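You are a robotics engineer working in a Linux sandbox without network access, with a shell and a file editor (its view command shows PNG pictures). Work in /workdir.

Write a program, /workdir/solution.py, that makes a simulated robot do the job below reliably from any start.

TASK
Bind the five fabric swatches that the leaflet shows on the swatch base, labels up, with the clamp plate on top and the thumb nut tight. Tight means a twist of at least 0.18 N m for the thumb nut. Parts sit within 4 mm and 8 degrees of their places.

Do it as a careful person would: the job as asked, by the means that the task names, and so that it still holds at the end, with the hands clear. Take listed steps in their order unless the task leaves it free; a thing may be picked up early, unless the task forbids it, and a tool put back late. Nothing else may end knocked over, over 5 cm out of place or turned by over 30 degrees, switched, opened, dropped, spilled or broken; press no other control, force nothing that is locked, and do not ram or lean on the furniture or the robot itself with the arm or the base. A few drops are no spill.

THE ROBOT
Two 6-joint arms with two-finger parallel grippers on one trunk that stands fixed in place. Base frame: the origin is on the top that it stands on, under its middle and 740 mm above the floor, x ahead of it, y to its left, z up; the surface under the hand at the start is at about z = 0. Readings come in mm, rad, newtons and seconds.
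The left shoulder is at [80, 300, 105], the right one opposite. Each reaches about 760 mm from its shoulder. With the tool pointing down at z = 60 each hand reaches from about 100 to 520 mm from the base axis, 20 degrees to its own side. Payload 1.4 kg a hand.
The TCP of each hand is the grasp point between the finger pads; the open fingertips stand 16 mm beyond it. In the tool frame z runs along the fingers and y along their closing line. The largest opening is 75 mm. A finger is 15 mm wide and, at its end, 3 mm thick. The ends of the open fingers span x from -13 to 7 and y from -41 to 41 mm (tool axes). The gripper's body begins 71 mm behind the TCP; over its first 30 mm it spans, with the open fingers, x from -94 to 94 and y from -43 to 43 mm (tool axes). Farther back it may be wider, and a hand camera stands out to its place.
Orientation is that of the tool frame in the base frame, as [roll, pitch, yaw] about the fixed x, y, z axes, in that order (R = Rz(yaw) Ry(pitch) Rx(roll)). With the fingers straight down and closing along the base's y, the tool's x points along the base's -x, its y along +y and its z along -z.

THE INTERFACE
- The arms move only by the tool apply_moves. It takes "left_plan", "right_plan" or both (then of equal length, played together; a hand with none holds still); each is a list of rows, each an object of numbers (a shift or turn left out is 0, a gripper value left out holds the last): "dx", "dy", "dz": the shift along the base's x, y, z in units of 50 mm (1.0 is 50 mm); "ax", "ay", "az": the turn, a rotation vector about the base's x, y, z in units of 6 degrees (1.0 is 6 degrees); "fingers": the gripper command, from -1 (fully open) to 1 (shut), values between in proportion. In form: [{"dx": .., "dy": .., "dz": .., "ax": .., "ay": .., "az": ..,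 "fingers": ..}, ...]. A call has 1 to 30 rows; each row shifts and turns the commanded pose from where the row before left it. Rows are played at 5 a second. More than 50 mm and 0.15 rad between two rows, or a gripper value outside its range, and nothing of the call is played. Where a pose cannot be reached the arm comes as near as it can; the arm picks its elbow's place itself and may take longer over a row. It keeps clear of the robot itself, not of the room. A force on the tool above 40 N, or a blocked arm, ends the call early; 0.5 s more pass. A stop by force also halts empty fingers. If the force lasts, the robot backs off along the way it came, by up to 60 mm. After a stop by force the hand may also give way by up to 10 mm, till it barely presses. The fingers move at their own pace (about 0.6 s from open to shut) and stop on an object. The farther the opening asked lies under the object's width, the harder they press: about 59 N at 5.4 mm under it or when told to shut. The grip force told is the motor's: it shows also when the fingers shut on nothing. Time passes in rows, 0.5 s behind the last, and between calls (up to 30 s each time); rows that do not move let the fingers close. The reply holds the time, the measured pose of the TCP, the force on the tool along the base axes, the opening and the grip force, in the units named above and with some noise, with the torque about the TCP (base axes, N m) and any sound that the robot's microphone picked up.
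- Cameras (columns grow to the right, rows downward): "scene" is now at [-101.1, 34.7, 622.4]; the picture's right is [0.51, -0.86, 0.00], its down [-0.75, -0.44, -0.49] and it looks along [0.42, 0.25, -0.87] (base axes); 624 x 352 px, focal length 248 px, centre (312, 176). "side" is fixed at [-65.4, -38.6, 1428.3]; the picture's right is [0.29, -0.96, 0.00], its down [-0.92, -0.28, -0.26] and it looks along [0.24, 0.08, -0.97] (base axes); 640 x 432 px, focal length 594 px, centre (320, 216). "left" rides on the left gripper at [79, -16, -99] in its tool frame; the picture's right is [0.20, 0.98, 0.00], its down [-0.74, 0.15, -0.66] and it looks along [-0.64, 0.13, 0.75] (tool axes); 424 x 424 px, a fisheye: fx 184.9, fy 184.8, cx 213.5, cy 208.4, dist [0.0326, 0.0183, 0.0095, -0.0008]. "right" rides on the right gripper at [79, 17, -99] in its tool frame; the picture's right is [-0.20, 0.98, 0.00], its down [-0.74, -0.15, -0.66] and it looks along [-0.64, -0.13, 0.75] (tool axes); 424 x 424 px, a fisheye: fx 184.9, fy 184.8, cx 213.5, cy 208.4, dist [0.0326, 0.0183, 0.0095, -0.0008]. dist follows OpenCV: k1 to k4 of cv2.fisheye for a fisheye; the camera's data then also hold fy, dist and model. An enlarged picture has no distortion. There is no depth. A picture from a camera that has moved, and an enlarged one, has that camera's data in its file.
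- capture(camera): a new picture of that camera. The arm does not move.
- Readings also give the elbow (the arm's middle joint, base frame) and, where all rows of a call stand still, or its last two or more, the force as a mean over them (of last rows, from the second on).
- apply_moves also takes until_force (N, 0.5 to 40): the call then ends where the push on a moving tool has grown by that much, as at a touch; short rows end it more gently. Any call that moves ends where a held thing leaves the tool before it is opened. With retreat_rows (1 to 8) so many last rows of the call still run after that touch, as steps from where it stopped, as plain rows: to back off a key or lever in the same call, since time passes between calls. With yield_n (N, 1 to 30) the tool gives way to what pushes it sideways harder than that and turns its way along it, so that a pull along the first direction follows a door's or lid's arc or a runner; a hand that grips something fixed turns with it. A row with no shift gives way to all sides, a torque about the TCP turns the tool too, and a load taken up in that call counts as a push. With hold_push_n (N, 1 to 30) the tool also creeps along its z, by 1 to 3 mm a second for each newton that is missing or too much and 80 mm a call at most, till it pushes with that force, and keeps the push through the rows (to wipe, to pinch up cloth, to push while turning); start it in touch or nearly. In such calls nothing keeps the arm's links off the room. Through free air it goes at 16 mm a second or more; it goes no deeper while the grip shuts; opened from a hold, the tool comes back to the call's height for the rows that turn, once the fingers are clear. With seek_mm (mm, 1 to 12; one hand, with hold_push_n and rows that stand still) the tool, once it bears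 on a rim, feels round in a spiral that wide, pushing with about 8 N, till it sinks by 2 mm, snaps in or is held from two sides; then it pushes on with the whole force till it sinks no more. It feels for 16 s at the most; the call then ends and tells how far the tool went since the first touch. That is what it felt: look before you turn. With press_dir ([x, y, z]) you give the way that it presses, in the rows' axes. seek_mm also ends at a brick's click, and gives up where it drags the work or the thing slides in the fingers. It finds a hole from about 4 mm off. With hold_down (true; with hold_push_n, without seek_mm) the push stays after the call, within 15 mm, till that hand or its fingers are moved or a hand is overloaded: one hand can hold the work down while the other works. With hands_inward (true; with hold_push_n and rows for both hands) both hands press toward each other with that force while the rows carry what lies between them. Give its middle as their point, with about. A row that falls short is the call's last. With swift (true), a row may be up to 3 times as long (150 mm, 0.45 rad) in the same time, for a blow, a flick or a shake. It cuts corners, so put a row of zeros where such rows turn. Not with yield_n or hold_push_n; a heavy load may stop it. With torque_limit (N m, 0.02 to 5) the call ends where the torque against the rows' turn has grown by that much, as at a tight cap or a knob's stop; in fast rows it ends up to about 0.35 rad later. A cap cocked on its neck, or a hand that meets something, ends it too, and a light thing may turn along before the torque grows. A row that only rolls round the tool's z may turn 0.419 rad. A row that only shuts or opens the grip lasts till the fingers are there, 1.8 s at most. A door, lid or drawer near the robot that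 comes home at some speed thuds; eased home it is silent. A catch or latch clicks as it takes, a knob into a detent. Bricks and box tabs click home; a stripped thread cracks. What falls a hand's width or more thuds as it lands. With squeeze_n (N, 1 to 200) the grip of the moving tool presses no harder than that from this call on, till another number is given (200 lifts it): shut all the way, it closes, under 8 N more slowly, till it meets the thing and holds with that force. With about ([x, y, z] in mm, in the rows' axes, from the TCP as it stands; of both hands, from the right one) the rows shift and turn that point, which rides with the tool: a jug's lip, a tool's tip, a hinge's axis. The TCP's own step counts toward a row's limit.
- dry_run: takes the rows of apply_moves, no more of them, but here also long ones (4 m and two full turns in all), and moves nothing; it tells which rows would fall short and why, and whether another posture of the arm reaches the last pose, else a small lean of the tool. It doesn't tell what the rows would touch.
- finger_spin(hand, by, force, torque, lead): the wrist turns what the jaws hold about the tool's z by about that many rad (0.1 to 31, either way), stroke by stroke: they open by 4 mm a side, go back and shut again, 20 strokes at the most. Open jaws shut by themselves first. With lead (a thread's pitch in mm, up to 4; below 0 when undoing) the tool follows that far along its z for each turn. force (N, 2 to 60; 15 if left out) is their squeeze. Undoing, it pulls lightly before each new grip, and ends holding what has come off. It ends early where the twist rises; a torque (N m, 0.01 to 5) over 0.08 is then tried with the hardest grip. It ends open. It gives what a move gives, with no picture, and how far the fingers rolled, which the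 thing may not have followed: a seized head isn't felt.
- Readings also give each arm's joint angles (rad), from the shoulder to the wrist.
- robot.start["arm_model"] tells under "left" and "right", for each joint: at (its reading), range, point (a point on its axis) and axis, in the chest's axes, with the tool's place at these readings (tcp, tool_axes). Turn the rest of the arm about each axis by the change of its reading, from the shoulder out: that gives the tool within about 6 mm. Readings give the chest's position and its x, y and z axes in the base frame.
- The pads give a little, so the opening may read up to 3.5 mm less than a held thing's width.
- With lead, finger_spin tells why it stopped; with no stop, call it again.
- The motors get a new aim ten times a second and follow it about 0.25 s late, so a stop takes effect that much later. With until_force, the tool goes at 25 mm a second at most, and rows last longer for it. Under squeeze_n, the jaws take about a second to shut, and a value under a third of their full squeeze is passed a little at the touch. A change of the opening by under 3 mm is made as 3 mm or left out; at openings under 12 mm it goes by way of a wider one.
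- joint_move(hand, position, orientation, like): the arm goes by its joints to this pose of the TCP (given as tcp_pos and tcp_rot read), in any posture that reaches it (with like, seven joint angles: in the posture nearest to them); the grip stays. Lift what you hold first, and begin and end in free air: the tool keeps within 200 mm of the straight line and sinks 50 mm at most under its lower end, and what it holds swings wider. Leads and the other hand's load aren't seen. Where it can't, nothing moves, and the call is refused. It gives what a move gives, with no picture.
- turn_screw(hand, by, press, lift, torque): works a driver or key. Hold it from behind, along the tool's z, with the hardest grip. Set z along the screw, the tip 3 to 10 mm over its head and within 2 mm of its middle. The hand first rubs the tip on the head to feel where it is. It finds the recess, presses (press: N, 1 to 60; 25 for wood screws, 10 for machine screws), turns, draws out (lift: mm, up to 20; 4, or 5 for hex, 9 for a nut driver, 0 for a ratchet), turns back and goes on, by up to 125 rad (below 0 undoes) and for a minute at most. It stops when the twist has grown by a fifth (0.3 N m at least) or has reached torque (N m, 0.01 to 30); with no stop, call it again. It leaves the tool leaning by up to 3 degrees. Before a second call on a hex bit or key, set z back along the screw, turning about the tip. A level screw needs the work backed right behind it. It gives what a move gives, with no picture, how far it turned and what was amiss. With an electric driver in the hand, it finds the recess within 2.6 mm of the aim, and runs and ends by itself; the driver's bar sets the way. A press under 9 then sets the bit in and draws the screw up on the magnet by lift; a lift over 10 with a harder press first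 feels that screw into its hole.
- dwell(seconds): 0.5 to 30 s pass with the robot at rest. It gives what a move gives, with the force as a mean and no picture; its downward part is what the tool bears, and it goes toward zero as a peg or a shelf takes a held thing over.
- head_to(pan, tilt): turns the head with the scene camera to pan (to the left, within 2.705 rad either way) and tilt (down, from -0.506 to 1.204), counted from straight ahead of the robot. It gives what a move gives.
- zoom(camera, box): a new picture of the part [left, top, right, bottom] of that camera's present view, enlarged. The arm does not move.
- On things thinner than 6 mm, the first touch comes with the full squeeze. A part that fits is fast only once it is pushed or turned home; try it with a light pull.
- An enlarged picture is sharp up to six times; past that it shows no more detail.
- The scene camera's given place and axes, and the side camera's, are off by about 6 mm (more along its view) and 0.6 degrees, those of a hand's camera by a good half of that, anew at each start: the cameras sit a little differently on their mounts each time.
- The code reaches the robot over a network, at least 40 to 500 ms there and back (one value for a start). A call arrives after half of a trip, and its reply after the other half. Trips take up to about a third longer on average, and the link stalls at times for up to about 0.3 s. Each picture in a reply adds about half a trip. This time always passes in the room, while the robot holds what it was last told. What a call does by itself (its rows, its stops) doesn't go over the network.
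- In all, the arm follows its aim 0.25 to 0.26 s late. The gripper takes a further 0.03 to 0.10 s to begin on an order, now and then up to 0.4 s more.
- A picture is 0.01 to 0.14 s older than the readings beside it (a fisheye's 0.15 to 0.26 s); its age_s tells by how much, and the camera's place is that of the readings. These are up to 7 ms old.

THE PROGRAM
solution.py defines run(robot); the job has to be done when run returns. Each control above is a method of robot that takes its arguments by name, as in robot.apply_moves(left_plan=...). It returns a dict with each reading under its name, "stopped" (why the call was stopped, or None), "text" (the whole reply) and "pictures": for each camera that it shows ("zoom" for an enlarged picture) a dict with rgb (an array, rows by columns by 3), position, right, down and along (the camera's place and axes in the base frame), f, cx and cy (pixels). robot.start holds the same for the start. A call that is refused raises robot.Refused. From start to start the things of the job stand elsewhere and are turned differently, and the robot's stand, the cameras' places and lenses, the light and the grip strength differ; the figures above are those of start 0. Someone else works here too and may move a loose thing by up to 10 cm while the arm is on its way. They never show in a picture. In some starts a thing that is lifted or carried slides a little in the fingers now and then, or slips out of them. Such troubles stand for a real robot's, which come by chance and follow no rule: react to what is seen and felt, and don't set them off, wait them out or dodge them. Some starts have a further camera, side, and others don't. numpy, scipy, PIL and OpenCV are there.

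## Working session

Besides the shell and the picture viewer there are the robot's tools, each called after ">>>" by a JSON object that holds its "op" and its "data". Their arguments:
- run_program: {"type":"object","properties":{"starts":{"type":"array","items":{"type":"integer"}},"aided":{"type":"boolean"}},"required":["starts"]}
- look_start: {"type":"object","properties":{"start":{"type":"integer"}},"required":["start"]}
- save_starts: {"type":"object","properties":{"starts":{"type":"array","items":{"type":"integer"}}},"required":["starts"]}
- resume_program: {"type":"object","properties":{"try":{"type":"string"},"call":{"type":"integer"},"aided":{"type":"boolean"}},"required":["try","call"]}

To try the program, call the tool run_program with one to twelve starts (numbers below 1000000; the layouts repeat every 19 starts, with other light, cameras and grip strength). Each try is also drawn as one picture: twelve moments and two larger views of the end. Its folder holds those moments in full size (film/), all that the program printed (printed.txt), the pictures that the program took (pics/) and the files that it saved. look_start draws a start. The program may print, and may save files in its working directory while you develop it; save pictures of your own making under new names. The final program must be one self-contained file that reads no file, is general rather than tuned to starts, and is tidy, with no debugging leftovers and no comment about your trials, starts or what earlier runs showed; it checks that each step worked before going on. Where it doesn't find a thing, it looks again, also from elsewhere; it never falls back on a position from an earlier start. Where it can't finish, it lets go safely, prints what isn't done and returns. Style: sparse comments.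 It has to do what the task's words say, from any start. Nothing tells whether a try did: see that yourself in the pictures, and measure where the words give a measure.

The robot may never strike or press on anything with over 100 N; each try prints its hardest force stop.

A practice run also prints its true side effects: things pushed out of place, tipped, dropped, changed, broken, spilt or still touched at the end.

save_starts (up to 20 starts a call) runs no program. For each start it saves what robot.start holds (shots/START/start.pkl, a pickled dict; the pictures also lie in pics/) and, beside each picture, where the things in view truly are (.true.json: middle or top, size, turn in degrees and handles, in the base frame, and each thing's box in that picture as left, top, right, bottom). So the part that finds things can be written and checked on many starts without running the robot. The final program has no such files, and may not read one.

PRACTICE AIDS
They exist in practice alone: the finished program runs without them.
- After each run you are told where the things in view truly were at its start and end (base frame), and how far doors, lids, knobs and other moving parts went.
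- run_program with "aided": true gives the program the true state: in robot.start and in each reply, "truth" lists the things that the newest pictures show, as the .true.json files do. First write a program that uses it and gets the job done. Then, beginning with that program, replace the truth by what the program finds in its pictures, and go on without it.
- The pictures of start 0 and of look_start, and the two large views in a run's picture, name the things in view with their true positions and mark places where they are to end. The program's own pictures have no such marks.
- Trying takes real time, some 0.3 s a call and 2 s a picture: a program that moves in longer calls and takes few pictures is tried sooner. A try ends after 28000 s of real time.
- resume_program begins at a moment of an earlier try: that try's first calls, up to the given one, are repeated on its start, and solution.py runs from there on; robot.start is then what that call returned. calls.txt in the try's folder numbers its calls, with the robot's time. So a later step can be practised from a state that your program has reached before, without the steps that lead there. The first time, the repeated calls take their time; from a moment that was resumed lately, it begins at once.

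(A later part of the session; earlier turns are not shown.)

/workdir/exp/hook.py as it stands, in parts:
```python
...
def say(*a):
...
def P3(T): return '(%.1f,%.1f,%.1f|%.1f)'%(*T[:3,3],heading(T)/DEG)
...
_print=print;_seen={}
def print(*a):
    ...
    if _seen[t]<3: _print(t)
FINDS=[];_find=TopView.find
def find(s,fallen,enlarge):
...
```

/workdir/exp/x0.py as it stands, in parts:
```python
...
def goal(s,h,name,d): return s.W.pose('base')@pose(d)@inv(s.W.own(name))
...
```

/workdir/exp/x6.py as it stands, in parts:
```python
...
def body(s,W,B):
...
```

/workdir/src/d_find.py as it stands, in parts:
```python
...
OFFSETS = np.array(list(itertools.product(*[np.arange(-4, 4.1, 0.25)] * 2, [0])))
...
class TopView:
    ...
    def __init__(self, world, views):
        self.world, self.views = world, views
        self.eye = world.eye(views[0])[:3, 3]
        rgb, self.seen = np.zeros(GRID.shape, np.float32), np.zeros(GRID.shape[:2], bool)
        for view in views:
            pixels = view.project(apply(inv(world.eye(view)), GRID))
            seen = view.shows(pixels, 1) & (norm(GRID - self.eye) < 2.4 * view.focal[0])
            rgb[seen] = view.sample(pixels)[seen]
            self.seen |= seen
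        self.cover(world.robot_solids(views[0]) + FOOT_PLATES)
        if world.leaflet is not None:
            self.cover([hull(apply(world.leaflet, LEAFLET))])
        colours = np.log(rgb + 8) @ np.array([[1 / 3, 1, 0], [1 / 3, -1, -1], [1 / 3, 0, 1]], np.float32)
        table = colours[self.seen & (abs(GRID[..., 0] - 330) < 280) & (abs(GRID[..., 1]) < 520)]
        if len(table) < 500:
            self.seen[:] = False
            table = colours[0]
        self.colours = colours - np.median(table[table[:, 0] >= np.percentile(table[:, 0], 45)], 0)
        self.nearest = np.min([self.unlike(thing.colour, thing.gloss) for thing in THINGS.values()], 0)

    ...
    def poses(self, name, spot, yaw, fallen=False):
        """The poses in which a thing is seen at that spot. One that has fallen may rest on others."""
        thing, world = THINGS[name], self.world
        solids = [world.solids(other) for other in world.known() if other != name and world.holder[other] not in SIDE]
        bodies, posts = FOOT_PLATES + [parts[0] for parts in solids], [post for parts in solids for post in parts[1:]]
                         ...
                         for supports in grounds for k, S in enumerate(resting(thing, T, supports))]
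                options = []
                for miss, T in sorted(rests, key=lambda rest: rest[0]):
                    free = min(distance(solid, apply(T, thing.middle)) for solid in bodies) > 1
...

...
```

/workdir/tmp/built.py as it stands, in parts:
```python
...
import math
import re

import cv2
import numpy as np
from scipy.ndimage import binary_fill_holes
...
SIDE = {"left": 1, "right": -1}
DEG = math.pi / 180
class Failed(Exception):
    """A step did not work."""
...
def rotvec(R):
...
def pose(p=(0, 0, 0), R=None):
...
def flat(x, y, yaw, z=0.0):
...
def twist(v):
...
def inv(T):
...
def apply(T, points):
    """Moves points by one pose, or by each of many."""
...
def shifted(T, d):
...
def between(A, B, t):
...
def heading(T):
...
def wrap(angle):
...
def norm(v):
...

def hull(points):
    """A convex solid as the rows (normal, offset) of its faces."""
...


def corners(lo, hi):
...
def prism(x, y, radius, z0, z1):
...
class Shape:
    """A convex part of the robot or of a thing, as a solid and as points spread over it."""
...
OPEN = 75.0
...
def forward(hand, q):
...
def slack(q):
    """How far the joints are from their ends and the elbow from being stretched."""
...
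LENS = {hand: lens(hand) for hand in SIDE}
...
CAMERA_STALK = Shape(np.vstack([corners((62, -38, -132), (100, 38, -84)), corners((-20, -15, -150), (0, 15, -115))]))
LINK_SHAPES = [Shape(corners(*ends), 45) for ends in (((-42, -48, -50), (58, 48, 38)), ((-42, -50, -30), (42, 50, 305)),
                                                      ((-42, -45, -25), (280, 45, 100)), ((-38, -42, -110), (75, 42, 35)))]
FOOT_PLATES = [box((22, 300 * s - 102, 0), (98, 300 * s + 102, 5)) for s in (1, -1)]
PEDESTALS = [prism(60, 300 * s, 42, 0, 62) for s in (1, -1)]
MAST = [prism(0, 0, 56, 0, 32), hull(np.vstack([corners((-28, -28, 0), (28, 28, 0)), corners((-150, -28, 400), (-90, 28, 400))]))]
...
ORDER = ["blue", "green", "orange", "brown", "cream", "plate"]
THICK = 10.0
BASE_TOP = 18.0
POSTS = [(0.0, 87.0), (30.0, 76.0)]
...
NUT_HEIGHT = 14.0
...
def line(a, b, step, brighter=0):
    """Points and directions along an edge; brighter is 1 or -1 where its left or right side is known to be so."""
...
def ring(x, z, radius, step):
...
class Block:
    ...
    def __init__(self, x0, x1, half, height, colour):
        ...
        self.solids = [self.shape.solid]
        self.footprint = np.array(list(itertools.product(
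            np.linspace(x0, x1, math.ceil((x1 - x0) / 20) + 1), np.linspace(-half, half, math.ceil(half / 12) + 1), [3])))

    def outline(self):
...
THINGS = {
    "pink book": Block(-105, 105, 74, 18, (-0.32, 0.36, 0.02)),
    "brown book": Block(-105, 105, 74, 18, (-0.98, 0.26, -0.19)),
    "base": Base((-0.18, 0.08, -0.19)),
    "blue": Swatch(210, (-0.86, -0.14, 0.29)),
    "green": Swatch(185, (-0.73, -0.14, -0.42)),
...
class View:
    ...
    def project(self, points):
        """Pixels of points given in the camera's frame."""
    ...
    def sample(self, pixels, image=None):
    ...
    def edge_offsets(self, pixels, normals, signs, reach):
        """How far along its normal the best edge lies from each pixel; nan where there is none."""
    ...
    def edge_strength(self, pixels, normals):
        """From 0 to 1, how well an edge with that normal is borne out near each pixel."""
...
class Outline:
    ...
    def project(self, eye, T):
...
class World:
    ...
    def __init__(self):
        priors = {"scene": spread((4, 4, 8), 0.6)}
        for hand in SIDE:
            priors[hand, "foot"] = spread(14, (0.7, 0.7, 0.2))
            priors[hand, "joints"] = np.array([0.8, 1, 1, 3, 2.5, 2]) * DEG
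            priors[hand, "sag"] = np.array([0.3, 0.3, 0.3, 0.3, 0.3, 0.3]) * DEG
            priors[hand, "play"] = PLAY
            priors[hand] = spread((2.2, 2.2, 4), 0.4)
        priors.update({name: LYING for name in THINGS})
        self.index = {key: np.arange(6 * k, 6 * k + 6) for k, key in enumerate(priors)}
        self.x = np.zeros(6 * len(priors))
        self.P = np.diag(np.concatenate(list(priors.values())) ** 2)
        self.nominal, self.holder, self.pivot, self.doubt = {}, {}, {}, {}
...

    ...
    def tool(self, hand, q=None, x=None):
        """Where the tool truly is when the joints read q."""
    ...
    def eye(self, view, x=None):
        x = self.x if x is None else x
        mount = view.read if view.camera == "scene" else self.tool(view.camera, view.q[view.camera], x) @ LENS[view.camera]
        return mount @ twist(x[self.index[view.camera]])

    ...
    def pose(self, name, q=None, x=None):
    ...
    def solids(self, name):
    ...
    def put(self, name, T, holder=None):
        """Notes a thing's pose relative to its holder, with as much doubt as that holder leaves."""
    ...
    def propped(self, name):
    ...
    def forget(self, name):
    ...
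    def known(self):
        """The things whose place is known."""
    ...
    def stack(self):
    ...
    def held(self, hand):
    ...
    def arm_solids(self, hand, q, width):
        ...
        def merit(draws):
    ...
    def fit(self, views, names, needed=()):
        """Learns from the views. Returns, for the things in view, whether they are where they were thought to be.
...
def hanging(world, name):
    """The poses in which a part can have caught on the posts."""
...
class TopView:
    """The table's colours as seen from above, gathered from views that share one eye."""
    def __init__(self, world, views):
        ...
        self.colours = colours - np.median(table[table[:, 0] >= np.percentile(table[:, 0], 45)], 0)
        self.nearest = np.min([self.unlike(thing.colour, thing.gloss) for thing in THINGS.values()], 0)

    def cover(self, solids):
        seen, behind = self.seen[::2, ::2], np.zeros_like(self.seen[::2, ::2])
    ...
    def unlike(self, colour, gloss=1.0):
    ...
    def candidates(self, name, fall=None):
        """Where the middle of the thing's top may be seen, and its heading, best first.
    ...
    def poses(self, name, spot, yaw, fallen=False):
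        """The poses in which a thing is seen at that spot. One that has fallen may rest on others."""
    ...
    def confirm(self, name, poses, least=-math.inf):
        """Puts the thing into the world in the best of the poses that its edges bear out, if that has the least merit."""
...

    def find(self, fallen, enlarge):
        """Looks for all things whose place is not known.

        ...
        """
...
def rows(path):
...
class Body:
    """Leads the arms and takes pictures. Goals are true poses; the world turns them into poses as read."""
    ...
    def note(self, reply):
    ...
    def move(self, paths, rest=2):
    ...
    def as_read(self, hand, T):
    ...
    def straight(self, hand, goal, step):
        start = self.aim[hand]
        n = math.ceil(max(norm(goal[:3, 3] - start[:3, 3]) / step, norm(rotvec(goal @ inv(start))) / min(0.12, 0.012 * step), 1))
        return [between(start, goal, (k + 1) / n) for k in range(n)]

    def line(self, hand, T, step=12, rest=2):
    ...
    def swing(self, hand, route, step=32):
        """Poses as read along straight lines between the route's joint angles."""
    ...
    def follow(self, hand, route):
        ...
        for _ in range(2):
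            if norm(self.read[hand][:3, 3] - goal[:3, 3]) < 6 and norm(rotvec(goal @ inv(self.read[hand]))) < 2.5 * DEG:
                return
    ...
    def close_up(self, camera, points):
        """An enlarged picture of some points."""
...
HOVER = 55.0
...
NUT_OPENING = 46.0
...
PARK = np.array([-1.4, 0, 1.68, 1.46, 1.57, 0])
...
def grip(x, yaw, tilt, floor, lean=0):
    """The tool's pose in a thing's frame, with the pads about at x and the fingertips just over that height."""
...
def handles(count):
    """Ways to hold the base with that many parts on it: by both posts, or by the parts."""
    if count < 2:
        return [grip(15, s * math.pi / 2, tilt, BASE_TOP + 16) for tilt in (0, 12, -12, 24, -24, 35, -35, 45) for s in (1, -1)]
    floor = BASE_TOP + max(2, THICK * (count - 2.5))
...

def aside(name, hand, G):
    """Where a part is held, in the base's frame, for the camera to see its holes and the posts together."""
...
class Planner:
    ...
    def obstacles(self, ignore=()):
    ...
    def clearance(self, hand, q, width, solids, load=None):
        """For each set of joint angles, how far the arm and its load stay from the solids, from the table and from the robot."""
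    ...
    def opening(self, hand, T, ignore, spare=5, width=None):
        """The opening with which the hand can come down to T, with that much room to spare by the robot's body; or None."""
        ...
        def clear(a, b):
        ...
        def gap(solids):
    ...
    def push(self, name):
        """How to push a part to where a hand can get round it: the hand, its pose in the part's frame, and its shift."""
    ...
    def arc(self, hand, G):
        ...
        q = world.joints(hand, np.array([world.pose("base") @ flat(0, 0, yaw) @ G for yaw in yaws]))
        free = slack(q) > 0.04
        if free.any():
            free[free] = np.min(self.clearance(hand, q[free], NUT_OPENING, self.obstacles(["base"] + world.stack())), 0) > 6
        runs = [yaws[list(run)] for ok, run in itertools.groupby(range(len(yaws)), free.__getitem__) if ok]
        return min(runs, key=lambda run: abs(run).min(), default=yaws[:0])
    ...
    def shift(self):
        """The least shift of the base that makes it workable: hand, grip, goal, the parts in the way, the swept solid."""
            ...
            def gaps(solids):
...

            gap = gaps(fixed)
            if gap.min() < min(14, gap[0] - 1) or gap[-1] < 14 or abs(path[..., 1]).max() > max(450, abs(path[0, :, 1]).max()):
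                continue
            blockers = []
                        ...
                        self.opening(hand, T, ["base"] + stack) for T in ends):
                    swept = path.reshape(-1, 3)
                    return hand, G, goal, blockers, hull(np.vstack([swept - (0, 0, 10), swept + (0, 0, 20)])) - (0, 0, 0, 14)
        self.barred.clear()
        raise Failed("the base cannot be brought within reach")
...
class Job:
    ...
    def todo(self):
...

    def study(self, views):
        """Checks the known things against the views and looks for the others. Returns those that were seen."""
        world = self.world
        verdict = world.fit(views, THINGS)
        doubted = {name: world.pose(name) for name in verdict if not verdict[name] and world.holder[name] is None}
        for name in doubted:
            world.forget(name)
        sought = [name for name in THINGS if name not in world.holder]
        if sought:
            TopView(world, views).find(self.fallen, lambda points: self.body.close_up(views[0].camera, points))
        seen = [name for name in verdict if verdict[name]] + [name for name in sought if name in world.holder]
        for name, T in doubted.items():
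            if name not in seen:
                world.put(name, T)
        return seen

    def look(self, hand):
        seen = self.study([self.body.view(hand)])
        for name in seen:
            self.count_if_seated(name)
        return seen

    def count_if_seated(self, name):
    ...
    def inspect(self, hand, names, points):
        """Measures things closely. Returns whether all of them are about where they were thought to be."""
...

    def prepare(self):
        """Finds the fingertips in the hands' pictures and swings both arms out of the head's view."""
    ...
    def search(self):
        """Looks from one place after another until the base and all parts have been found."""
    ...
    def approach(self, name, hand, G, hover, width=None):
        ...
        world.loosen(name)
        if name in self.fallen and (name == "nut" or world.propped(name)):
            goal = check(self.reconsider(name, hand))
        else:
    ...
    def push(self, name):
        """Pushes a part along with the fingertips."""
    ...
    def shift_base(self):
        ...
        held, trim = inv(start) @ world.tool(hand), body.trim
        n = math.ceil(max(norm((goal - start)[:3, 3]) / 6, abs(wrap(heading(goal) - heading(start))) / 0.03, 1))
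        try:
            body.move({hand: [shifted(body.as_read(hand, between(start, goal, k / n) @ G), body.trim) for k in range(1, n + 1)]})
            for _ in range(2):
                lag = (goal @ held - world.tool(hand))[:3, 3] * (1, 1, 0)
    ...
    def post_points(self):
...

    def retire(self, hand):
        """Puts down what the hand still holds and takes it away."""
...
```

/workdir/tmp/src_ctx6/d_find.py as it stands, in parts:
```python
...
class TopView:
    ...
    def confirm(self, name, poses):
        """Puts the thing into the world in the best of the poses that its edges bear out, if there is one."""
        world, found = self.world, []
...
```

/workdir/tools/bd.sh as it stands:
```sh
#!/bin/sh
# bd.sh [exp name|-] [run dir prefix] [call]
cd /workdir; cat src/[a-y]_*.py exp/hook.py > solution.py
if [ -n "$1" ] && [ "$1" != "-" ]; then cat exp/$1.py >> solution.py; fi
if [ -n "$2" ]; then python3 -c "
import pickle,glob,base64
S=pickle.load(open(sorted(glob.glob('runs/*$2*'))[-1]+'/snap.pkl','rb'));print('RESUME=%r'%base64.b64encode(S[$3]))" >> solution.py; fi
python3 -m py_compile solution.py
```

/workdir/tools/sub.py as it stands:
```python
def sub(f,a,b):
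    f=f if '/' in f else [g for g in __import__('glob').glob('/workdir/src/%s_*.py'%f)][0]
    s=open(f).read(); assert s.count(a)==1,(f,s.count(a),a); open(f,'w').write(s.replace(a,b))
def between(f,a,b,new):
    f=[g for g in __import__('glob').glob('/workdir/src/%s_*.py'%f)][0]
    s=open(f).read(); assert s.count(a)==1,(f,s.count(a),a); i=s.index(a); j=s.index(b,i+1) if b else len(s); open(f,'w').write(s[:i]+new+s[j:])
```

```bash
cd /workdir; cp -r src tmp/src_ctx8a; python3 - <<'E'
import sys;sys.path.insert(0,'tools')
from sub import *
between('d','    def find(self, fallen, enlarge):',None,'''    def find(self, name):
        """Looks for a thing that lies flat on the table."""
        return any(self.confirm(name, self.poses(name, *candidate)) for candidate in self.candidates(name))

    def find_fallen(self, name, fall, enlarge):
        """Looks for a part that left the hand at the pose fall; enlarge takes a close-up of some points."""
        if "base" not in self.world.holder:
            return False
        self.seen = self.in_view.copy()
        tries = [(spot, self.poses(name, spot, yaw, True)) for spot, yaw in self.candidates(name, fall)]
        post = apply(self.world.pose("base"), (0, 0, POSTS[0][1]))
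        if norm((fall[:3, 3] - post)[:2]) < 45:
            tries.insert(0, (post, hanging(self.world, name)))
        if name == "nut":
            return any(TopView(self.world, [enlarge([spot])]).confirm(name, poses, 34) for spot, poses in tries)
        return any(self.confirm(name, poses) for _, poses in tries)
''')
sub('d','''        self.nearest = np.min([self.unlike(thing.colour, thing.gloss) for thing in THINGS.values()], 0)
''','''        self.nearest = np.min([self.unlike(thing.colour, thing.gloss) for thing in THINGS.values()], 0)
        self.in_view = self.seen.copy()
''')
between('g','    def study(self, views):','    def look(self','''    def study(self, views):
        """Checks the known things against the views and looks for the others. Returns those that were seen."""
        world, camera = self.world, views[0].camera
        verdict = world.fit(views, THINGS)
        seen = [name for name in verdict if verdict[name]]
        doubted = {name: world.pose(name) for name in verdict if name not in seen and world.holder[name] is None}
        for name in doubted:
            world.forget(name)
        sought = [name for name in THINGS if name not in world.holder]
        if not sought:
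            return seen
        top = TopView(world, views)
        top.cover([solid for name in world.known() for solid in world.solids(name)])
        seen += [name for name in sought if name not in self.fallen and top.find(name)]
        for name in sorted(sought, key=lambda name: name in self.fallen):
            if name in self.fallen and top.find_fallen(name, self.fallen[name], partial(self.body.close_up, camera)):
                seen.append(name)
            if name in doubted and name not in seen:
                world.put(name, doubted[name])
        return seen

''')
sub('a','''import re

''','''import re
from functools import partial

''')
sub('g','''        if name in self.fallen and (name == "nut" or world.propped(name)):
''','''        if name in self.fallen:
''')
s=open('exp/hook.py').read();i=s.index('FINDS=[]');open('exp/hook.py','w').write(s[:i])
E
cd exp; cat > l1.py <<'E'
from dev import *
for d in sorted(glob.glob('../runs/045_*')): print(d, sorted(os.listdir(d+'/film'))[-1], [f for f in os.listdir(d+'/film') if f.endswith('json')][:2]);break
E
python3 l1.py; awk 'length>120' ../src/*.py | wc -l; awk 'length>130' ../src/*.py | wc -l; python3 -m pyflakes ../tmp/built.py; python3 -m pylint --version; python3 -m flake8 --version
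```

```text
../runs/045_start38 11_705s.png []
46
7
python3.13: No module named pyflakes
python3.13: No module named pylint
python3.13: No module named flake8
```

```bash
cd /workdir; python3 - <<'E'
import sys;sys.path.insert(0,'tools')
from sub import *
between('g','''        for hand in SIDE:
            self.retire(hand)
''','    def retire(self','''        for hand in SIDE:
            self.retire(hand)
        left = [f"the {name} part is not on the posts" for name in self.todo()]
        if not self.tight:
            left.append("the nut is not tight")
        with contextlib.suppress(*self.troubles):
            left += [f"the label of the {name} swatch is not seen" for name in self.unlabelled()]
        print("Not done: " + "; ".join(left) + "." if left else "Done: the swatches are bound and the nut is tight.")

''')
sub('g','''    def prepare(self):''','''    def unlabelled(self):
        """The bound swatches that look plain where their label should be."""
        world = self.world
        swatches = [name for name in ORDER[:-1] if name in world.stack() and name in world.known()]
        if not swatches:
            return []
        view = self.body.close_up("scene", apply(world.pose("base"), THINGS["base"].footprint))
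        world.fit([view], ["base"] + world.stack())

        def contrast(name):
            spots = apply(world.pose(name), OFFSETS * (2, 5, 0) + (THINGS[name].label, 0, THICK))
            return np.log(view.sample(view.project(apply(inv(world.eye(view)), spots))).mean(-1) + 8).std()

        return [name for name in swatches if contrast(name) < 0.07]

    def prepare(self):''')
E
cat > tools/lint.py <<'E'
import ast,glob,re,collections
src=''.join(open(f).read() for f in sorted(glob.glob('/workdir/src/[a-y]_*.py')));t=ast.parse(src)
words=collections.Counter(re.findall(r'[A-Za-z_]\w*',src))
for n in ast.walk(t):
    if isinstance(n,(ast.FunctionDef,ast.ClassDef)) and words[n.name]<2: print('unused def',n.name)
    if isinstance(n,ast.FunctionDef):
        st={x.id for x in ast.walk(n) if isinstance(x,ast.Name) and isinstance(x.ctx,ast.Store)}|{a.arg for a in n.args.args};ld={x.id for x in ast.walk(n) if isinstance(x,ast.Name) and isinstance(x.ctx,ast.Load)}
        if st-ld-{'_','self'}: print('unused local',n.name,st-ld-{'_','self'})
    if isinstance(n,ast.Attribute) and isinstance(n.ctx,ast.Store) and words[n.attr]<2: print('unused attr',n.attr)
for n in t.body:
    if isinstance(n,ast.Assign):
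        for x in ast.walk(n.targets[0]):
            if isinstance(x,ast.Name) and words[x.id]<2: print('unused const',x.id)
    if isinstance(n,(ast.Import,ast.ImportFrom)):
        for a in n.names:
            if words[a.asname or a.name]<2: print('unused import',a.name)
for f in sorted(glob.glob('/workdir/src/[a-y]_*.py')):
    for i,l in enumerate(open(f)):
        if len(l)>121: print(f[13],i+1,l.rstrip())
E
python3 tools/lint.py
```

```text
a 122         spots = np.vstack([np.linspace(a, b, int(norm(b - a) / step) + 2) for a, b in itertools.combinations(points, 2)])
a 235 FINGER_CUTS = [(17, -6, 5.5, 3.4), (6, -15, 6, 5.4), (-14, -28, 7, 9.5), (-40, -54, 10, 20), (-55, -97, 12, 27), (-76, -97, 12, 22)]
a 242                                                       ((-42, -45, -25), (280, 45, 100)), ((-38, -42, -110), (75, 42, 35)))]
a 245 MAST = [prism(0, 0, 56, 0, 32), hull(np.vstack([corners((-28, -28, 0), (28, 28, 0)), corners((-150, -28, 400), (-90, 28, 400))]))]
b 60             np.linspace(x0, x1, math.ceil((x1 - x0) / 20) + 1), np.linspace(-half, half, math.ceil(half / 12) + 1), [3])))
b 160     return [line(np.multiply(a, (1, s, 1)) + (0, s * OPEN / 2, 0), np.multiply(b, (1, s, 1)) + (0, s * OPEN / 2, 0), 0.8)
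c 164         mount = view.read if view.camera == "scene" else self.tool(view.camera, view.q[view.camera], x) @ LENS[view.camera]
c 261             solids = solids + self.arm_solids(hand, view.q[hand], view.width[hand])[:-1 if hand == view.camera else None]
c 342             offsets = np.concatenate([o.view.edge_offsets(*trace, o.signs, reach) for o, trace in zip(outlines, traces)])
d 154         top = apply(self.world.pose(name), (thing.middle + 0.8 * (thing.footprint - thing.middle)) * (1, 1, 0) + (0, 0, thing.hi[2]))
d 183                 total += (view.edge_strength(pixels, normals) - 0.15).sum() + 55 * np.corrcoef(covered, red - blue)[0, 1]
d 187         """Puts the thing into the world in the best of the poses that its edges bear out, if that has the least merit."""
e 32         plans = {hand + "_plan": rows([self.aim[hand]] + path + path[-1:] * (length - len(path))) for hand, path in paths.items()}
e 51         text = self.robot.dry_run(**{hand + "_plan": rows([self.aim[hand], *forward(hand, np.vstack([lead, stops]))])})["text"]
e 63         n = math.ceil(max(norm(goal[:3, 3] - start[:3, 3]) / step, norm(rotvec(goal @ inv(start))) / min(0.12, 0.012 * step), 1))
e 92         """Comes down toward a goal by those heights over it and trims out the sticky joints' lag at a point of the tool.
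f 10 SPOTS = np.array([flat(*spot) for spot in np.random.default_rng(2).uniform((60, -390, -math.pi), (480, 390, math.pi), (7000, 3))])
f 35     """Poses of the tool, in a part's frame, with the fingertips just behind one of its ends, and the way that they push."""
f 45         return [grip(15, s * math.pi / 2, tilt, BASE_TOP + 16) for tilt in (0, 12, -12, 24, -24, 35, -35, 45) for s in (1, -1)]
f 81         """For each set of joint angles, how far the arm and its load stay from the solids, from the table and from the robot."""
f 104         """The opening with which the hand can come down to T, with that much room to spare by the robot's body; or None."""
f 105         if any(hand == other and norm(T[:3, 3] - B[:3, 3]) < 12 and norm(rotvec(T @ inv(B))) < 0.15 for other, B in self.barred):
f 107         stops = [(0, 0, z) for z in (HOVER, 25, 10, 0)] + [spare * np.array([x, y, -0.5]) for x, y in ((1, 0), (0, 1), (-1, 0), (0, -1))]
f 141         vias += self.random.normal(size=vias.shape) * self.random.uniform(0, 0.7, (1500, 1)) * (0.7, 0.6, 0.5, 0, 0, 1.2)
f 177         """Poses at which a part may be put down, what they cost, and for each other loose part whether it is in the way."""
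f 224                 widths = [cost < np.inf and self.opening(hand, now @ way, [name], spare) for cost, hand, way in zip(first, hands, ways)]
f 236                 onward = np.minimum((1 + costs + togo[:, None]).min(0, initial=np.inf), np.inf if direct and not held else 9)
f 277                 low = np.min(apply(T, np.vstack([ring(0, 0, 8, 2)[0], ring(0, 4, 13, 2)[0], ring(0, NUT_HEIGHT, 13, 2)[0]]))[:, 2])
f 290         """How to push a part to where a hand can get round it: the hand, its pose in the part's frame, and its shift."""
f 301             if (gaps < np.minimum(gaps[:, :1] - 4, 5)).any() or abs(path[-1, :, 1]).max() > 520 or path[-1, :, 0].min() < 0:
f 306                         self.ease(other, T) > 0 and self.opening(other, T, [name]) for T in shifted(ways, length * way) for other in SIDE):
f 317             free[free] = np.min(self.clearance(hand, q[free], NUT_OPENING, self.obstacles(["base"] + world.stack())), 0) > 6
f 342         """The least shift of the base that makes it workable: hand, grip, goal, the parts in the way, the swept solid."""
f 347         goals = [(math.hypot(x, y) + 130 * abs(turn), flat(now[0, 3] + x, now[1, 3] + y, heading(now) + turn)) for x, y, turn in steps]
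f 361             if gap.min() < min(14, gap[0] - 1) or gap[-1] < 14 or abs(path[..., 1]).max() > max(450, abs(path[0, :, 1]).max()):
f 376                     return hand, G, goal, blockers, hull(np.vstack([swept - (0, 0, 10), swept + (0, 0, 20)])) - (0, 0, 0, 14)
g 6 LOOKOUTS = [(0.0, 0.15, 0.0), (0.75, 0.2, 0.6), (-0.5, 0.0, -1.0), (-1.0, -0.15, 0.0), (1.2, 0.0, 0.0), (0.3, 0.35, -0.9),
g 75         """Tries all the ways in which a fallen part can lie about where it was seen. Returns whether one is borne out."""
g 128         body.move({hand: body.swing(hand, [world.q[hand], np.r_[world.q[hand][0], PARK[1:]], PARK]) for hand in SIDE}, 3)
g 198         return "base" in self.world.holder and norm((points - apply(self.world.pose("base"), (15, 0, 0)))[..., :2]).min() < 60
g 324             body.move({hand: [shifted(body.as_read(hand, between(start, goal, k / n) @ G), body.trim) for k in range(1, n + 1)]})
g 372             if norm((world.pose("base") - before)[:3, 3]) > 15 or abs(wrap(heading(world.pose("base")) - heading(before))) > 0.15:
g 377             holes = apply(world.pose(name), np.clip(corners((-20, -28, 0), (45, 28, 14)), THINGS[name].lo, THINGS[name].hi))
g 406         """Feels for the threaded post with the part's hole, at the likeliest place first. Returns whether it went on."""
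g 496         """Swings a tool that is at G in the base's frame about the threaded post. Returns the turn that it has got to."""
```

```bash
cd /workdir; python3 - <<'E'
import sys;sys.path.insert(0,'tools')
from sub import *
sub('a','''        spots = np.vstack([np.linspace(a, b, int(norm(b - a) / step) + 2) for a, b in itertools.combinations(points, 2)])
''','''        pairs = itertools.combinations(points, 2)
        spots = np.vstack([np.linspace(a, b, int(norm(b - a) / step) + 2) for a, b in pairs])
''')
sub('a','''(-40, -54, 10, 20), (-55, -97, 12, 27), (-76''','''(-40, -54, 10, 20),
               (-55, -97, 12, 27), (-76''')
between('a','LINK_SHAPES = [','FOOT_PLATES','''LINK_SHAPES = [Shape(corners(*ends), 45) for ends in (
    ((-42, -48, -50), (58, 48, 38)), ((-42, -50, -30), (42, 50, 305)),
    ((-42, -45, -25), (280, 45, 100)), ((-38, -42, -110), (75, 42, 35)))]
''')
sub('a','''MAST = [prism(0, 0, 56, 0, 32), hull(''','''MAST = [prism(0, 0, 56, 0, 32),
        hull(''')
sub('a','''def hull(points):''','''def apart(A, B):
    """The distance and the angle between two poses."""
    return norm(A[:3, 3] - B[:3, 3]), norm(rotvec(A @ inv(B)))


def close(A, B, mm, degrees):
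    way, turn = apart(A, B)
    return way < mm and turn < degrees * DEG


def hull(points):''')
sub('b','''        self.footprint = np.array(list(itertools.product(
            np.linspace(x0, x1, math.ceil((x1 - x0) / 20) + 1), np.linspace(-half, half, math.ceil(half / 12) + 1), [3])))
''','''        xs, ys = np.linspace(x0, x1, math.ceil((x1 - x0) / 20) + 1), np.linspace(-half, half, math.ceil(half / 12) + 1)
        self.footprint = np.array(list(itertools.product(xs, ys, [3])))
''')
sub('b','''    return [line(np.multiply(a, (1, s, 1)) + (0, s * OPEN / 2, 0), np.multiply(b, (1, s, 1)) + (0, s * OPEN / 2, 0), 0.8)
            for s in (1, -1) for a, b in (inner[:2], inner[1:], outer)]''','''    return [line(*np.add(ends, (0, OPEN / 2, 0)) * (1, s, 1), 0.8)
            for s in (1, -1) for ends in (inner[:2], inner[1:], outer)]''')
sub('c','''        x = self.x if x is None else x
        mount = view.read if view.camera == "scene" else self.tool(view.camera, view.q[view.camera], x) @ LENS[view.camera]
        return mount @ twist(x[self.index[view.camera]])''','''        x, camera = self.x if x is None else x, view.camera
        mount = view.read if camera == "scene" else self.tool(camera, view.q[camera], x) @ LENS[camera]
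        return mount @ twist(x[self.index[camera]])''')
sub('c','''            solids = solids + self.arm_solids(hand, view.q[hand], view.width[hand])[:-1 if hand == view.camera else None]
''','''            arm = self.arm_solids(hand, view.q[hand], view.width[hand])
            solids = solids + (arm[:-1] if hand == view.camera else arm)
''')
sub('c','''np.concatenate([o.view.edge_offsets(*trace, o.signs, reach) for o, trace in zip(outlines, traces)])''','''np.hstack([o.view.edge_offsets(*trace, o.signs, reach) for o, trace in zip(outlines, traces)])''')
sub('d','''        top = apply(self.world.pose(name), (thing.middle + 0.8 * (thing.footprint - thing.middle)) * (1, 1, 0) + (0, 0, thing.hi[2]))
''','''        inner = thing.middle + 0.8 * (thing.footprint - thing.middle)
        top = apply(self.world.pose(name), inner * (1, 1, 0) + (0, 0, thing.hi[2]))
''')
sub('d','''                total += (view.edge_strength(pixels, normals) - 0.15).sum() + 55 * np.corrcoef(covered, red - blue)[0, 1]
''','''                total += (view.edge_strength(pixels, normals) - 0.15).sum()
                total += 55 * np.corrcoef(covered, red - blue)[0, 1]
''')
sub('d','''"""Puts the thing into the world in the best of the poses that its edges bear out, if that has the least merit."""''','''"""Puts the thing into the world in the best of the poses that its edges bear out, if there is one."""''')
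sub('e','''        plans = {hand + "_plan": rows([self.aim[hand]] + path + path[-1:] * (length - len(path))) for hand, path in paths.items()}
''','''        plans = {hand + "_plan": rows([self.aim[hand]] + path + path[-1:] * (length - len(path)))
                 for hand, path in paths.items()}
''')
sub('e','''        text = self.robot.dry_run(**{hand + "_plan": rows([self.aim[hand], *forward(hand, np.vstack([lead, stops]))])})["text"]
        short = re.search(r"(\\d+) \\(row \\d+: (.*)", text)
''','''        plan = rows([self.aim[hand], *forward(hand, np.vstack([lead, stops]))])
        short = re.search(r"(\\d+) \\(row \\d+: (.*)", self.robot.dry_run(**{hand + "_plan": plan})["text"])
''')
sub('e','''        start = self.aim[hand]
        n = math.ceil(max(norm(goal[:3, 3] - start[:3, 3]) / step, norm(rotvec(goal @ inv(start))) / min(0.12, 0.012 * step), 1))
        return [between(start, goal, (k + 1) / n) for k in range(n)]''','''        way, turn = apart(goal, self.aim[hand])
        n = math.ceil(max(way / step, turn / min(0.12, 0.012 * step), 1))
        return [between(self.aim[hand], goal, (k + 1) / n) for k in range(n)]''')
sub('e','''            if norm(self.read[hand][:3, 3] - goal[:3, 3]) < 6 and norm(rotvec(goal @ inv(self.read[hand]))) < 2.5 * DEG:''','''            if close(goal, self.read[hand], 6, 2.5):''')
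sub('e','''"""Comes down toward a goal by those heights over it and trims out the sticky joints' lag at a point of the tool.''','''"""Comes down to a goal by those heights over it and trims out the sticky joints' lag at a point of the tool.''')
sub('f','''SPOTS = np.array([flat(*spot) for spot in np.random.default_rng(2).uniform((60, -390, -math.pi), (480, 390, math.pi), (7000, 3))])
''','''SPOTS = np.array([flat(*spot) for spot in
                  np.random.default_rng(2).uniform((60, -390, -math.pi), (480, 390, math.pi), (7000, 3))])
''')
sub('f','''"""Poses of the tool, in a part's frame, with the fingertips just behind one of its ends, and the way that they push."""''','''"""Poses of the tool, in a part's frame, with the fingertips just behind one of its ends, and the way to push."""''')
between('f','''    if count < 2:
        return [grip(15, s''','def aside','''    tilts = (0, 12, -12, 24, -24, 35, -35, 45)
    if count < 2:
        return [grip(15, s * math.pi / 2, tilt, BASE_TOP + 16) for tilt in tilts for s in (1, -1)]
    floor = BASE_TOP + max(2, THICK * (count - 2.5))
    return [grip(15, yaw, tilt, floor) for tilt in tilts for yaw in (0, math.pi)]


''')
sub('f','''"""For each set of joint angles, how far the arm and its load stay from the solids, from the table and from the robot."""''','''"""For each set of joint angles, how far arm and load stay from the solids, the table and the robot."""''')
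sub('f','''"""The opening with which the hand can come down to T, with that much room to spare by the robot's body; or None."""''','''"""The opening with which the hand can come down to T with that much to spare by the robot's body; or None."""''')
sub('f','''        if any(hand == other and norm(T[:3, 3] - B[:3, 3]) < 12 and norm(rotvec(T @ inv(B))) < 0.15 for other, B in self.barred):''','''        if any(hand == other and close(T, barred, 12, 8.6) for other, barred in self.barred):''')
sub('f','''        stops = [(0, 0, z) for z in (HOVER, 25, 10, 0)] + [spare * np.array([x, y, -0.5]) for x, y in ((1, 0), (0, 1), (-1, 0), (0, -1))]
''','''        stops = [(0, 0, z) for z in (HOVER, 25, 10, 0)]
        stops += [spare * np.array([x, y, -0.5]) for x, y in ((1, 0), (0, 1), (-1, 0), (0, -1))]
''')
sub('f','''        vias += self.random.normal(size=vias.shape) * self.random.uniform(0, 0.7, (1500, 1)) * (0.7, 0.6, 0.5, 0, 0, 1.2)
''','''        scatter = self.random.normal(size=vias.shape) * self.random.uniform(0, 0.7, (1500, 1))
        vias += scatter * (0.7, 0.6, 0.5, 0, 0, 1.2)
''')
sub('f','''"""Poses at which a part may be put down, what they cost, and for each other loose part whether it is in the way."""''','''"""Poses at which a part may be put down, their costs, and for each other loose part whether it lies there."""''')
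sub('f','''                widths = [cost < np.inf and self.opening(hand, now @ way, [name], spare) for cost, hand, way in zip(first, hands, ways)]
''','''                widths = [cost < np.inf and self.opening(hand, now @ way, [name], spare)
                          for cost, hand, way in zip(first, hands, ways)]
''')
sub('f','''                onward = np.minimum((1 + costs + togo[:, None]).min(0, initial=np.inf), np.inf if direct and not held else 9)
''','''                onward = (1 + costs + togo[:, None]).min(0, initial=np.inf if direct and not held else 9)
''')
sub('f','''                low = np.min(apply(T, np.vstack([ring(0, 0, 8, 2)[0], ring(0, 4, 13, 2)[0], ring(0, NUT_HEIGHT, 13, 2)[0]]))[:, 2])
''','''                low = apply(T, rims)[:, 2].min()
''')
sub('f','''        options = []
        for (hand, G), tilt in itertools''','''        options, rims = [], np.vstack([ring(0, *rim, 2)[0] for rim in ((0, 8), (4, 13), (NUT_HEIGHT, 13))])
        for (hand, G), tilt in itertools''')
sub('f','''"""How to push a part to where a hand can get round it: the hand, its pose in the part's frame, and its shift."""''','''"""How to push a part to where a hand can get round it: the hand, its pose in the part's frame, its shift."""''')
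sub('f','''            if (gaps < np.minimum(gaps[:, :1] - 4, 5)).any() or abs(path[-1, :, 1]).max() > 520 or path[-1, :, 0].min() < 0:
''','''            astray = abs(path[-1, :, 1]).max() > 520 or path[-1, :, 0].min() < 0
            if astray or (gaps < np.minimum(gaps[:, :1] - 4, 5)).any():
''')
sub('f','''self.opening(other, T, [name]) for T in shifted(ways, length * way) for other in SIDE):''','''self.opening(other, T, [name])
                        for T in shifted(ways, length * way) for other in SIDE):''')
sub('f','''        free = slack(q) > 0.04
        if free.any():
            free[free] = np.min(self.clearance(hand, q[free], NUT_OPENING, self.obstacles(["base"] + world.stack())), 0) > 6
''','''        free, solids = slack(q) > 0.04, self.obstacles(["base"] + world.stack())
        if free.any():
            free[free] = np.min(self.clearance(hand, q[free], NUT_OPENING, solids), 0) > 6
''')
sub('f','''"""The least shift of the base that makes it workable: hand, grip, goal, the parts in the way, the swept solid."""''','''"""The least shift that makes the base workable: hand, grip, goal, the parts in the way, the swept solid."""''')
sub('f','''heading(now) + turn)) for x, y, turn in steps]''','''heading(now) + turn))
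                 for x, y, turn in steps]''')
sub('f','''            gap = gaps(fixed)
            if gap.min() < min(14, gap[0] - 1) or gap[-1] < 14 or abs(path[..., 1]).max() > max(450, abs(path[0, :, 1]).max()):
''','''            gap, astray = gaps(fixed), abs(path[..., 1]).max() > max(450, abs(path[0, :, 1]).max())
            if astray or gap.min() < min(14, gap[0] - 1) or gap[-1] < 14:
''')
sub('f','''                    swept = path.reshape(-1, 3)
                    return hand, G, goal, blockers, hull(np.vstack([swept - (0, 0, 10), swept + (0, 0, 20)])) - (0, 0, 0, 14)
''','''                    swept = np.vstack([path.reshape(-1, 3) + (0, 0, z) for z in (-10, 20)])
                    return hand, G, goal, blockers, hull(swept) - (0, 0, 0, 14)
''')
between('g','LOOKOUTS = ','CATCH = ','''LOOKOUTS = [(0.0, 0.15, 0.0), (0.75, 0.2, 0.6), (-0.5, 0.0, -1.0), (-1.0, -0.15, 0.0), (1.2, 0.0, 0.0),
            (0.3, 0.35, -0.9), (-0.3, 0.35, 0.9), (0.4, -0.3, 1.9), (-0.6, -0.3, -1.9)]
''')
sub('g','''"""Tries all the ways in which a fallen part can lie about where it was seen. Returns whether one is borne out."""''','''"""Tries all the ways in which a fallen part can lie where it was seen. Returns whether one is borne out."""''')
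sub('g','''        body.move({hand: body.swing(hand, [world.q[hand], np.r_[world.q[hand][0], PARK[1:]], PARK]) for hand in SIDE}, 3)
''','''        body.move({hand: body.swing(hand, [q, np.r_[q[0], PARK[1:]], PARK]) for hand, q in world.q.items()}, 3)
''')
sub('g','''        return "base" in self.world.holder and norm((points - apply(self.world.pose("base"), (15, 0, 0)))[..., :2]).min() < 60
''','''        if "base" not in self.world.holder:
            return False
        return norm((points - apply(self.world.pose("base"), (15, 0, 0)))[..., :2]).min() < 60
''')
sub('g','''        n = math.ceil(max(norm((goal - start)[:3, 3]) / 6, abs(wrap(heading(goal) - heading(start))) / 0.03, 1))
        try:
            body.move({hand: [shifted(body.as_read(hand, between(start, goal, k / n) @ G), body.trim) for k in range(1, n + 1)]})
''','''        way, turn = apart(goal, start)
        shares = np.linspace(0, 1, math.ceil(max(way / 6, turn / 0.03, 1)) + 1)[1:]
        try:
            body.move({hand: [shifted(body.as_read(hand, between(start, goal, t) @ G), trim) for t in shares]})
''')
sub('g','''            if norm((world.pose("base") - before)[:3, 3]) > 15 or abs(wrap(heading(world.pose("base")) - heading(before))) > 0.15:''','''            if not close(world.pose("base"), before, 15, 8.6):''')
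sub('g','''            holes = apply(world.pose(name), np.clip(corners((-20, -28, 0), (45, 28, 14)), THINGS[name].lo, THINGS[name].hi))
            if self.inspect(hand, ["base", name], np.vstack([self.post_points(), holes])):''','''            holes = np.clip(corners((-20, -28, 0), (45, 28, 14)), THINGS[name].lo, THINGS[name].hi)
            if self.inspect(hand, ["base", name], np.vstack([self.post_points(), apply(world.pose(name), holes)])):''')
sub('g','''"""Feels for the threaded post with the part's hole, at the likeliest place first. Returns whether it went on."""''','''"""Feels for the threaded post with the part's hole, likeliest place first. Returns whether it went on."""''')
sub('g','''"""Swings a tool that is at G in the base's frame about the threaded post. Returns the turn that it has got to."""''','''"""Swings a tool that is at G in the base's frame about the threaded post. Returns the turn it has got to."""''')
E
python3 tools/lint.py; cd exp; export OMP_NUM_THREADS=1; python3 - <<'E'
import runpy,glob,numpy as np
def ld(d): 
    g={};exec(''.join(open(f).read() for f in sorted(glob.glob(d+'/[a-y]_*.py'))),g);return g
a,b=ld('../tmp/src_ctx8a'),ld('../src')
print(max(abs(x-y).max() for e,f in zip(a['jaw_edges'](),b['jaw_edges']()) for x,y in zip(e,f)))
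E
timeout 500 python3 p1.py '[9,3]'; cd ..; tools/bd.sh - 045_start55 $(grep "== step" runs/045_start55/events.txt | awk '$1>672{print $1;exit}'); grep "== step" runs/045_start55/events.txt | awk '$1>672{print $1;exit}'
```

```text
0.0
9 9 17s BASE:r(x15 y90 t0) -48 0 0 bl:r(x17 y180 t-12) ~ gr:r(x17 y180 t-12) ~ or:l(x15 y180 t0) >(268,27,168) ~ or:r(x17 y180 t-12) ~~ ~~ br:r(x17 y180 t-12) ~ cr:r(x19 y180 t-24) ~ ~ pl:r(x-11 y0 t-35) >(201,-364,-79) ~ pl:r(x12 y0 t-12) ~ nu:r(x0 y-120 t0) ~
3 8 18s BASE:l(x15 y90 t-24) -120 0 0 bl:r(x19 y180 t-24) gr:l(x17 y180 t-12) ~~ or:l(x17 y180 t-12) br:l(x19 y180 t-24) ~ ~~ cr:l(x17 y180 t-12) ~ pl:r(x19 y180 t-24) ~ ~ nu:r(x0 y-100 t18) >(268,-35,63) ~ nu:l(x0 y140 t0) ~~
674
```

>>> {"op": "resume_program", "data": {"try": "045_start55", "call": 674}}

```text
start 55: the program ran to its end; ended at 1178 s after 159 calls; force stops 0; side effects: none; picture: runs/046_start55/film.png
truly, at the start (base frame, mm): swatch base middle [401.0, -23.0, 44.0], turned 97.0 degrees; blue swatch middle [309.0, -298.0, 5.0], turned 92.0 degrees; green swatch middle [140.0, 60.0, 5.0], turned 171.0 degrees; orange swatch middle [268.0, 286.0, 5.0], turned -80.0 degrees; brown swatch middle [489.0, -247.0, 5.0], turned -170.0 degrees; cream swatch middle [368.0, 154.0, 5.0], turned 89.0 degrees; clamp plate middle [458.0, -405.0, 5.0], turned 123.0 degrees; thumb nut middle [181.0, -438.0, 7.0], turned -138.0 degrees; purple swatch middle [354.0, -220.0, 5.0], turned 90.0 degrees; grey swatch middle [354.0, 400.0, 5.0], turned 90.0 degrees; brown catalogue middle [414.0, 555.0, 9.0], turned -86.0 degrees; pink catalogue middle [404.0, -555.0, 9.0], turned -93.0 degrees; leaflet middle [666.0, 7.0, 133.0], turned -92.0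 degrees
truly, at the end (base frame, mm): swatch base middle [398.0, -20.0, 44.0], turned 96.0 degrees; blue swatch middle [391.0, -19.0, 23.0], turned 96.0 degrees; green swatch middle [378.0, -22.0, 33.0], turned 96.0 degrees; orange swatch middle [366.0, -22.0, 43.0], turned 96.0 degrees; brown swatch middle [353.0, -25.0, 53.0], turned 97.0 degrees; cream swatch middle [340.0, -26.0, 63.0], turned 95.0 degrees; clamp plate middle [321.0, -28.0, 73.0], turned 96.0 degrees; thumb nut middle [306.0, -29.0, 85.0], turned 71.0 degrees; grey swatch middle [354.0, 400.0, 5.0], turned 90.0 degrees; brown catalogue middle [414.0, 555.0, 9.0], turned -86.0 degrees; pink catalogue middle [404.0, -555.0, 9.0], turned -93.0 degrees; purple swatch middle [354.0, -220.0, 5.0], turned 90.0 degrees
Trying again: stopped in row 13 (right hand): the held thing left the tool; the commanded pose is now the measured one.
Done: the swatches are bound and the nut is tight.
END 7 calls 833 pecks 2 0 real 484 MB 190
```

```bash
cd /workdir; for f in runs/03[67]_*/events.txt runs/04[45]_*/events.txt; do awk -v f=$(basename $(dirname $f)) '/ (take|put_down|sight|lower|start_nut|push|shift_base) /{a=$3" "$4} / (fingers|peck|inspect|study|centre|second|round) /{b=$3} /STOP.*left the tool/{print f,$1,a,"| after",b,"|",$7}' $f; done; grep -h -B3 -A6 "left the tool" runs/045_start50/events.txt | cut -c1-170 | head -24
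```

```text
037_start64 404 start_nut right | after peck | 17
037_start65 100 take blue | after fingers | 5
037_start65 382 sight brown | after fingers | 6
037_start66 615 start_nut right | after peck | 28
037_start69 394 take brown | after fingers | 8
037_start71 178 sight blue | after fingers | 6
037_start73 538 take plate | after fingers | 7
037_start73 682 start_nut right | after peck | 16
044_start40 190 take brown | after fingers | 7
044_start43 26 put_down blue | after fingers | 10
045_start39 975 start_nut left | after peck | 29
045_start45 596 start_nut left | after peck | 27
045_start50 623 put_down cream | after study | 1
 618  690.5  fingers 0 -> 55.1 58.8
 619  692.9 put_down cream left (356.8,375.0,0.0|-69.9)
 621  696.1  study left bas cre | lost brown book
 623  699.6   STOP stopped in row 1 (left hand): the held thing left the tool; the commanded pose is now the measured one
 623  699.6   FAIL stopped in row 1 (left hand): the held thing left the tool; the commanded pose is now the measured one
 623  699.6 T stopped in row 1 (left hand): the held thing left the tool; the commanded pose is now the measured one
 623  699.6 recover
 624  701.0  lose cream
 626  704.5 == step
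 626  704.5 search
 628  707.3  study left bas gre cre | lost brown book
 628  707.3 == step
```

```bash
cd /workdir; cat > exp/drop3.py <<'E'

RNG=np.random.default_rng(int(time.time()*1e6)%2**30);DROPS={};ARM={}
_take=Job.take
def take(s,n,h,G):
    ARM.clear()
    if not DROPS.get(n) and RNG.random()<(.7 if n=='nut' else .4): ARM[n]=int(RNG.integers(4,17))
    return _take(s,n,h,G)
Job.take=take
_play=Body.play
def play(s,paths,rest=2,**o):
    h=next(iter(paths));n=s.world.held(h)
    if n in ARM and len(paths)==1:
        path=paths[h];k=ARM[n];ARM[n]-=len(path)
        if k<len(path):
            R=rows([s.aim[h]]+path[:k+3]+path[:k+3][-1:]*2);R[k]['fingers']=-1;ARM.clear()
            DROPS[n]=1;s.note(s.robot.apply_moves(**{h+'_plan':R}));s.aim[h]=s.read[h] if s.reply['stopped'] else path[:k+3][-1]
            say('DROP',n,P3(path[k]));raise Failed('forced drop')
    return _play(s,paths,rest,**o)
Body.play=play
def print(*a):
    t=' '.join(map(str,a))
    if t.startswith('Trying'): say('T',t[14:])
    else: _print(t,*(['drops',len(DROPS),'T',sum(' T ' in e and 'forced' not in e for e in EV)] if t.startswith('END') else []))
E
tools/bd.sh drop3
```

```text
(no output)
```

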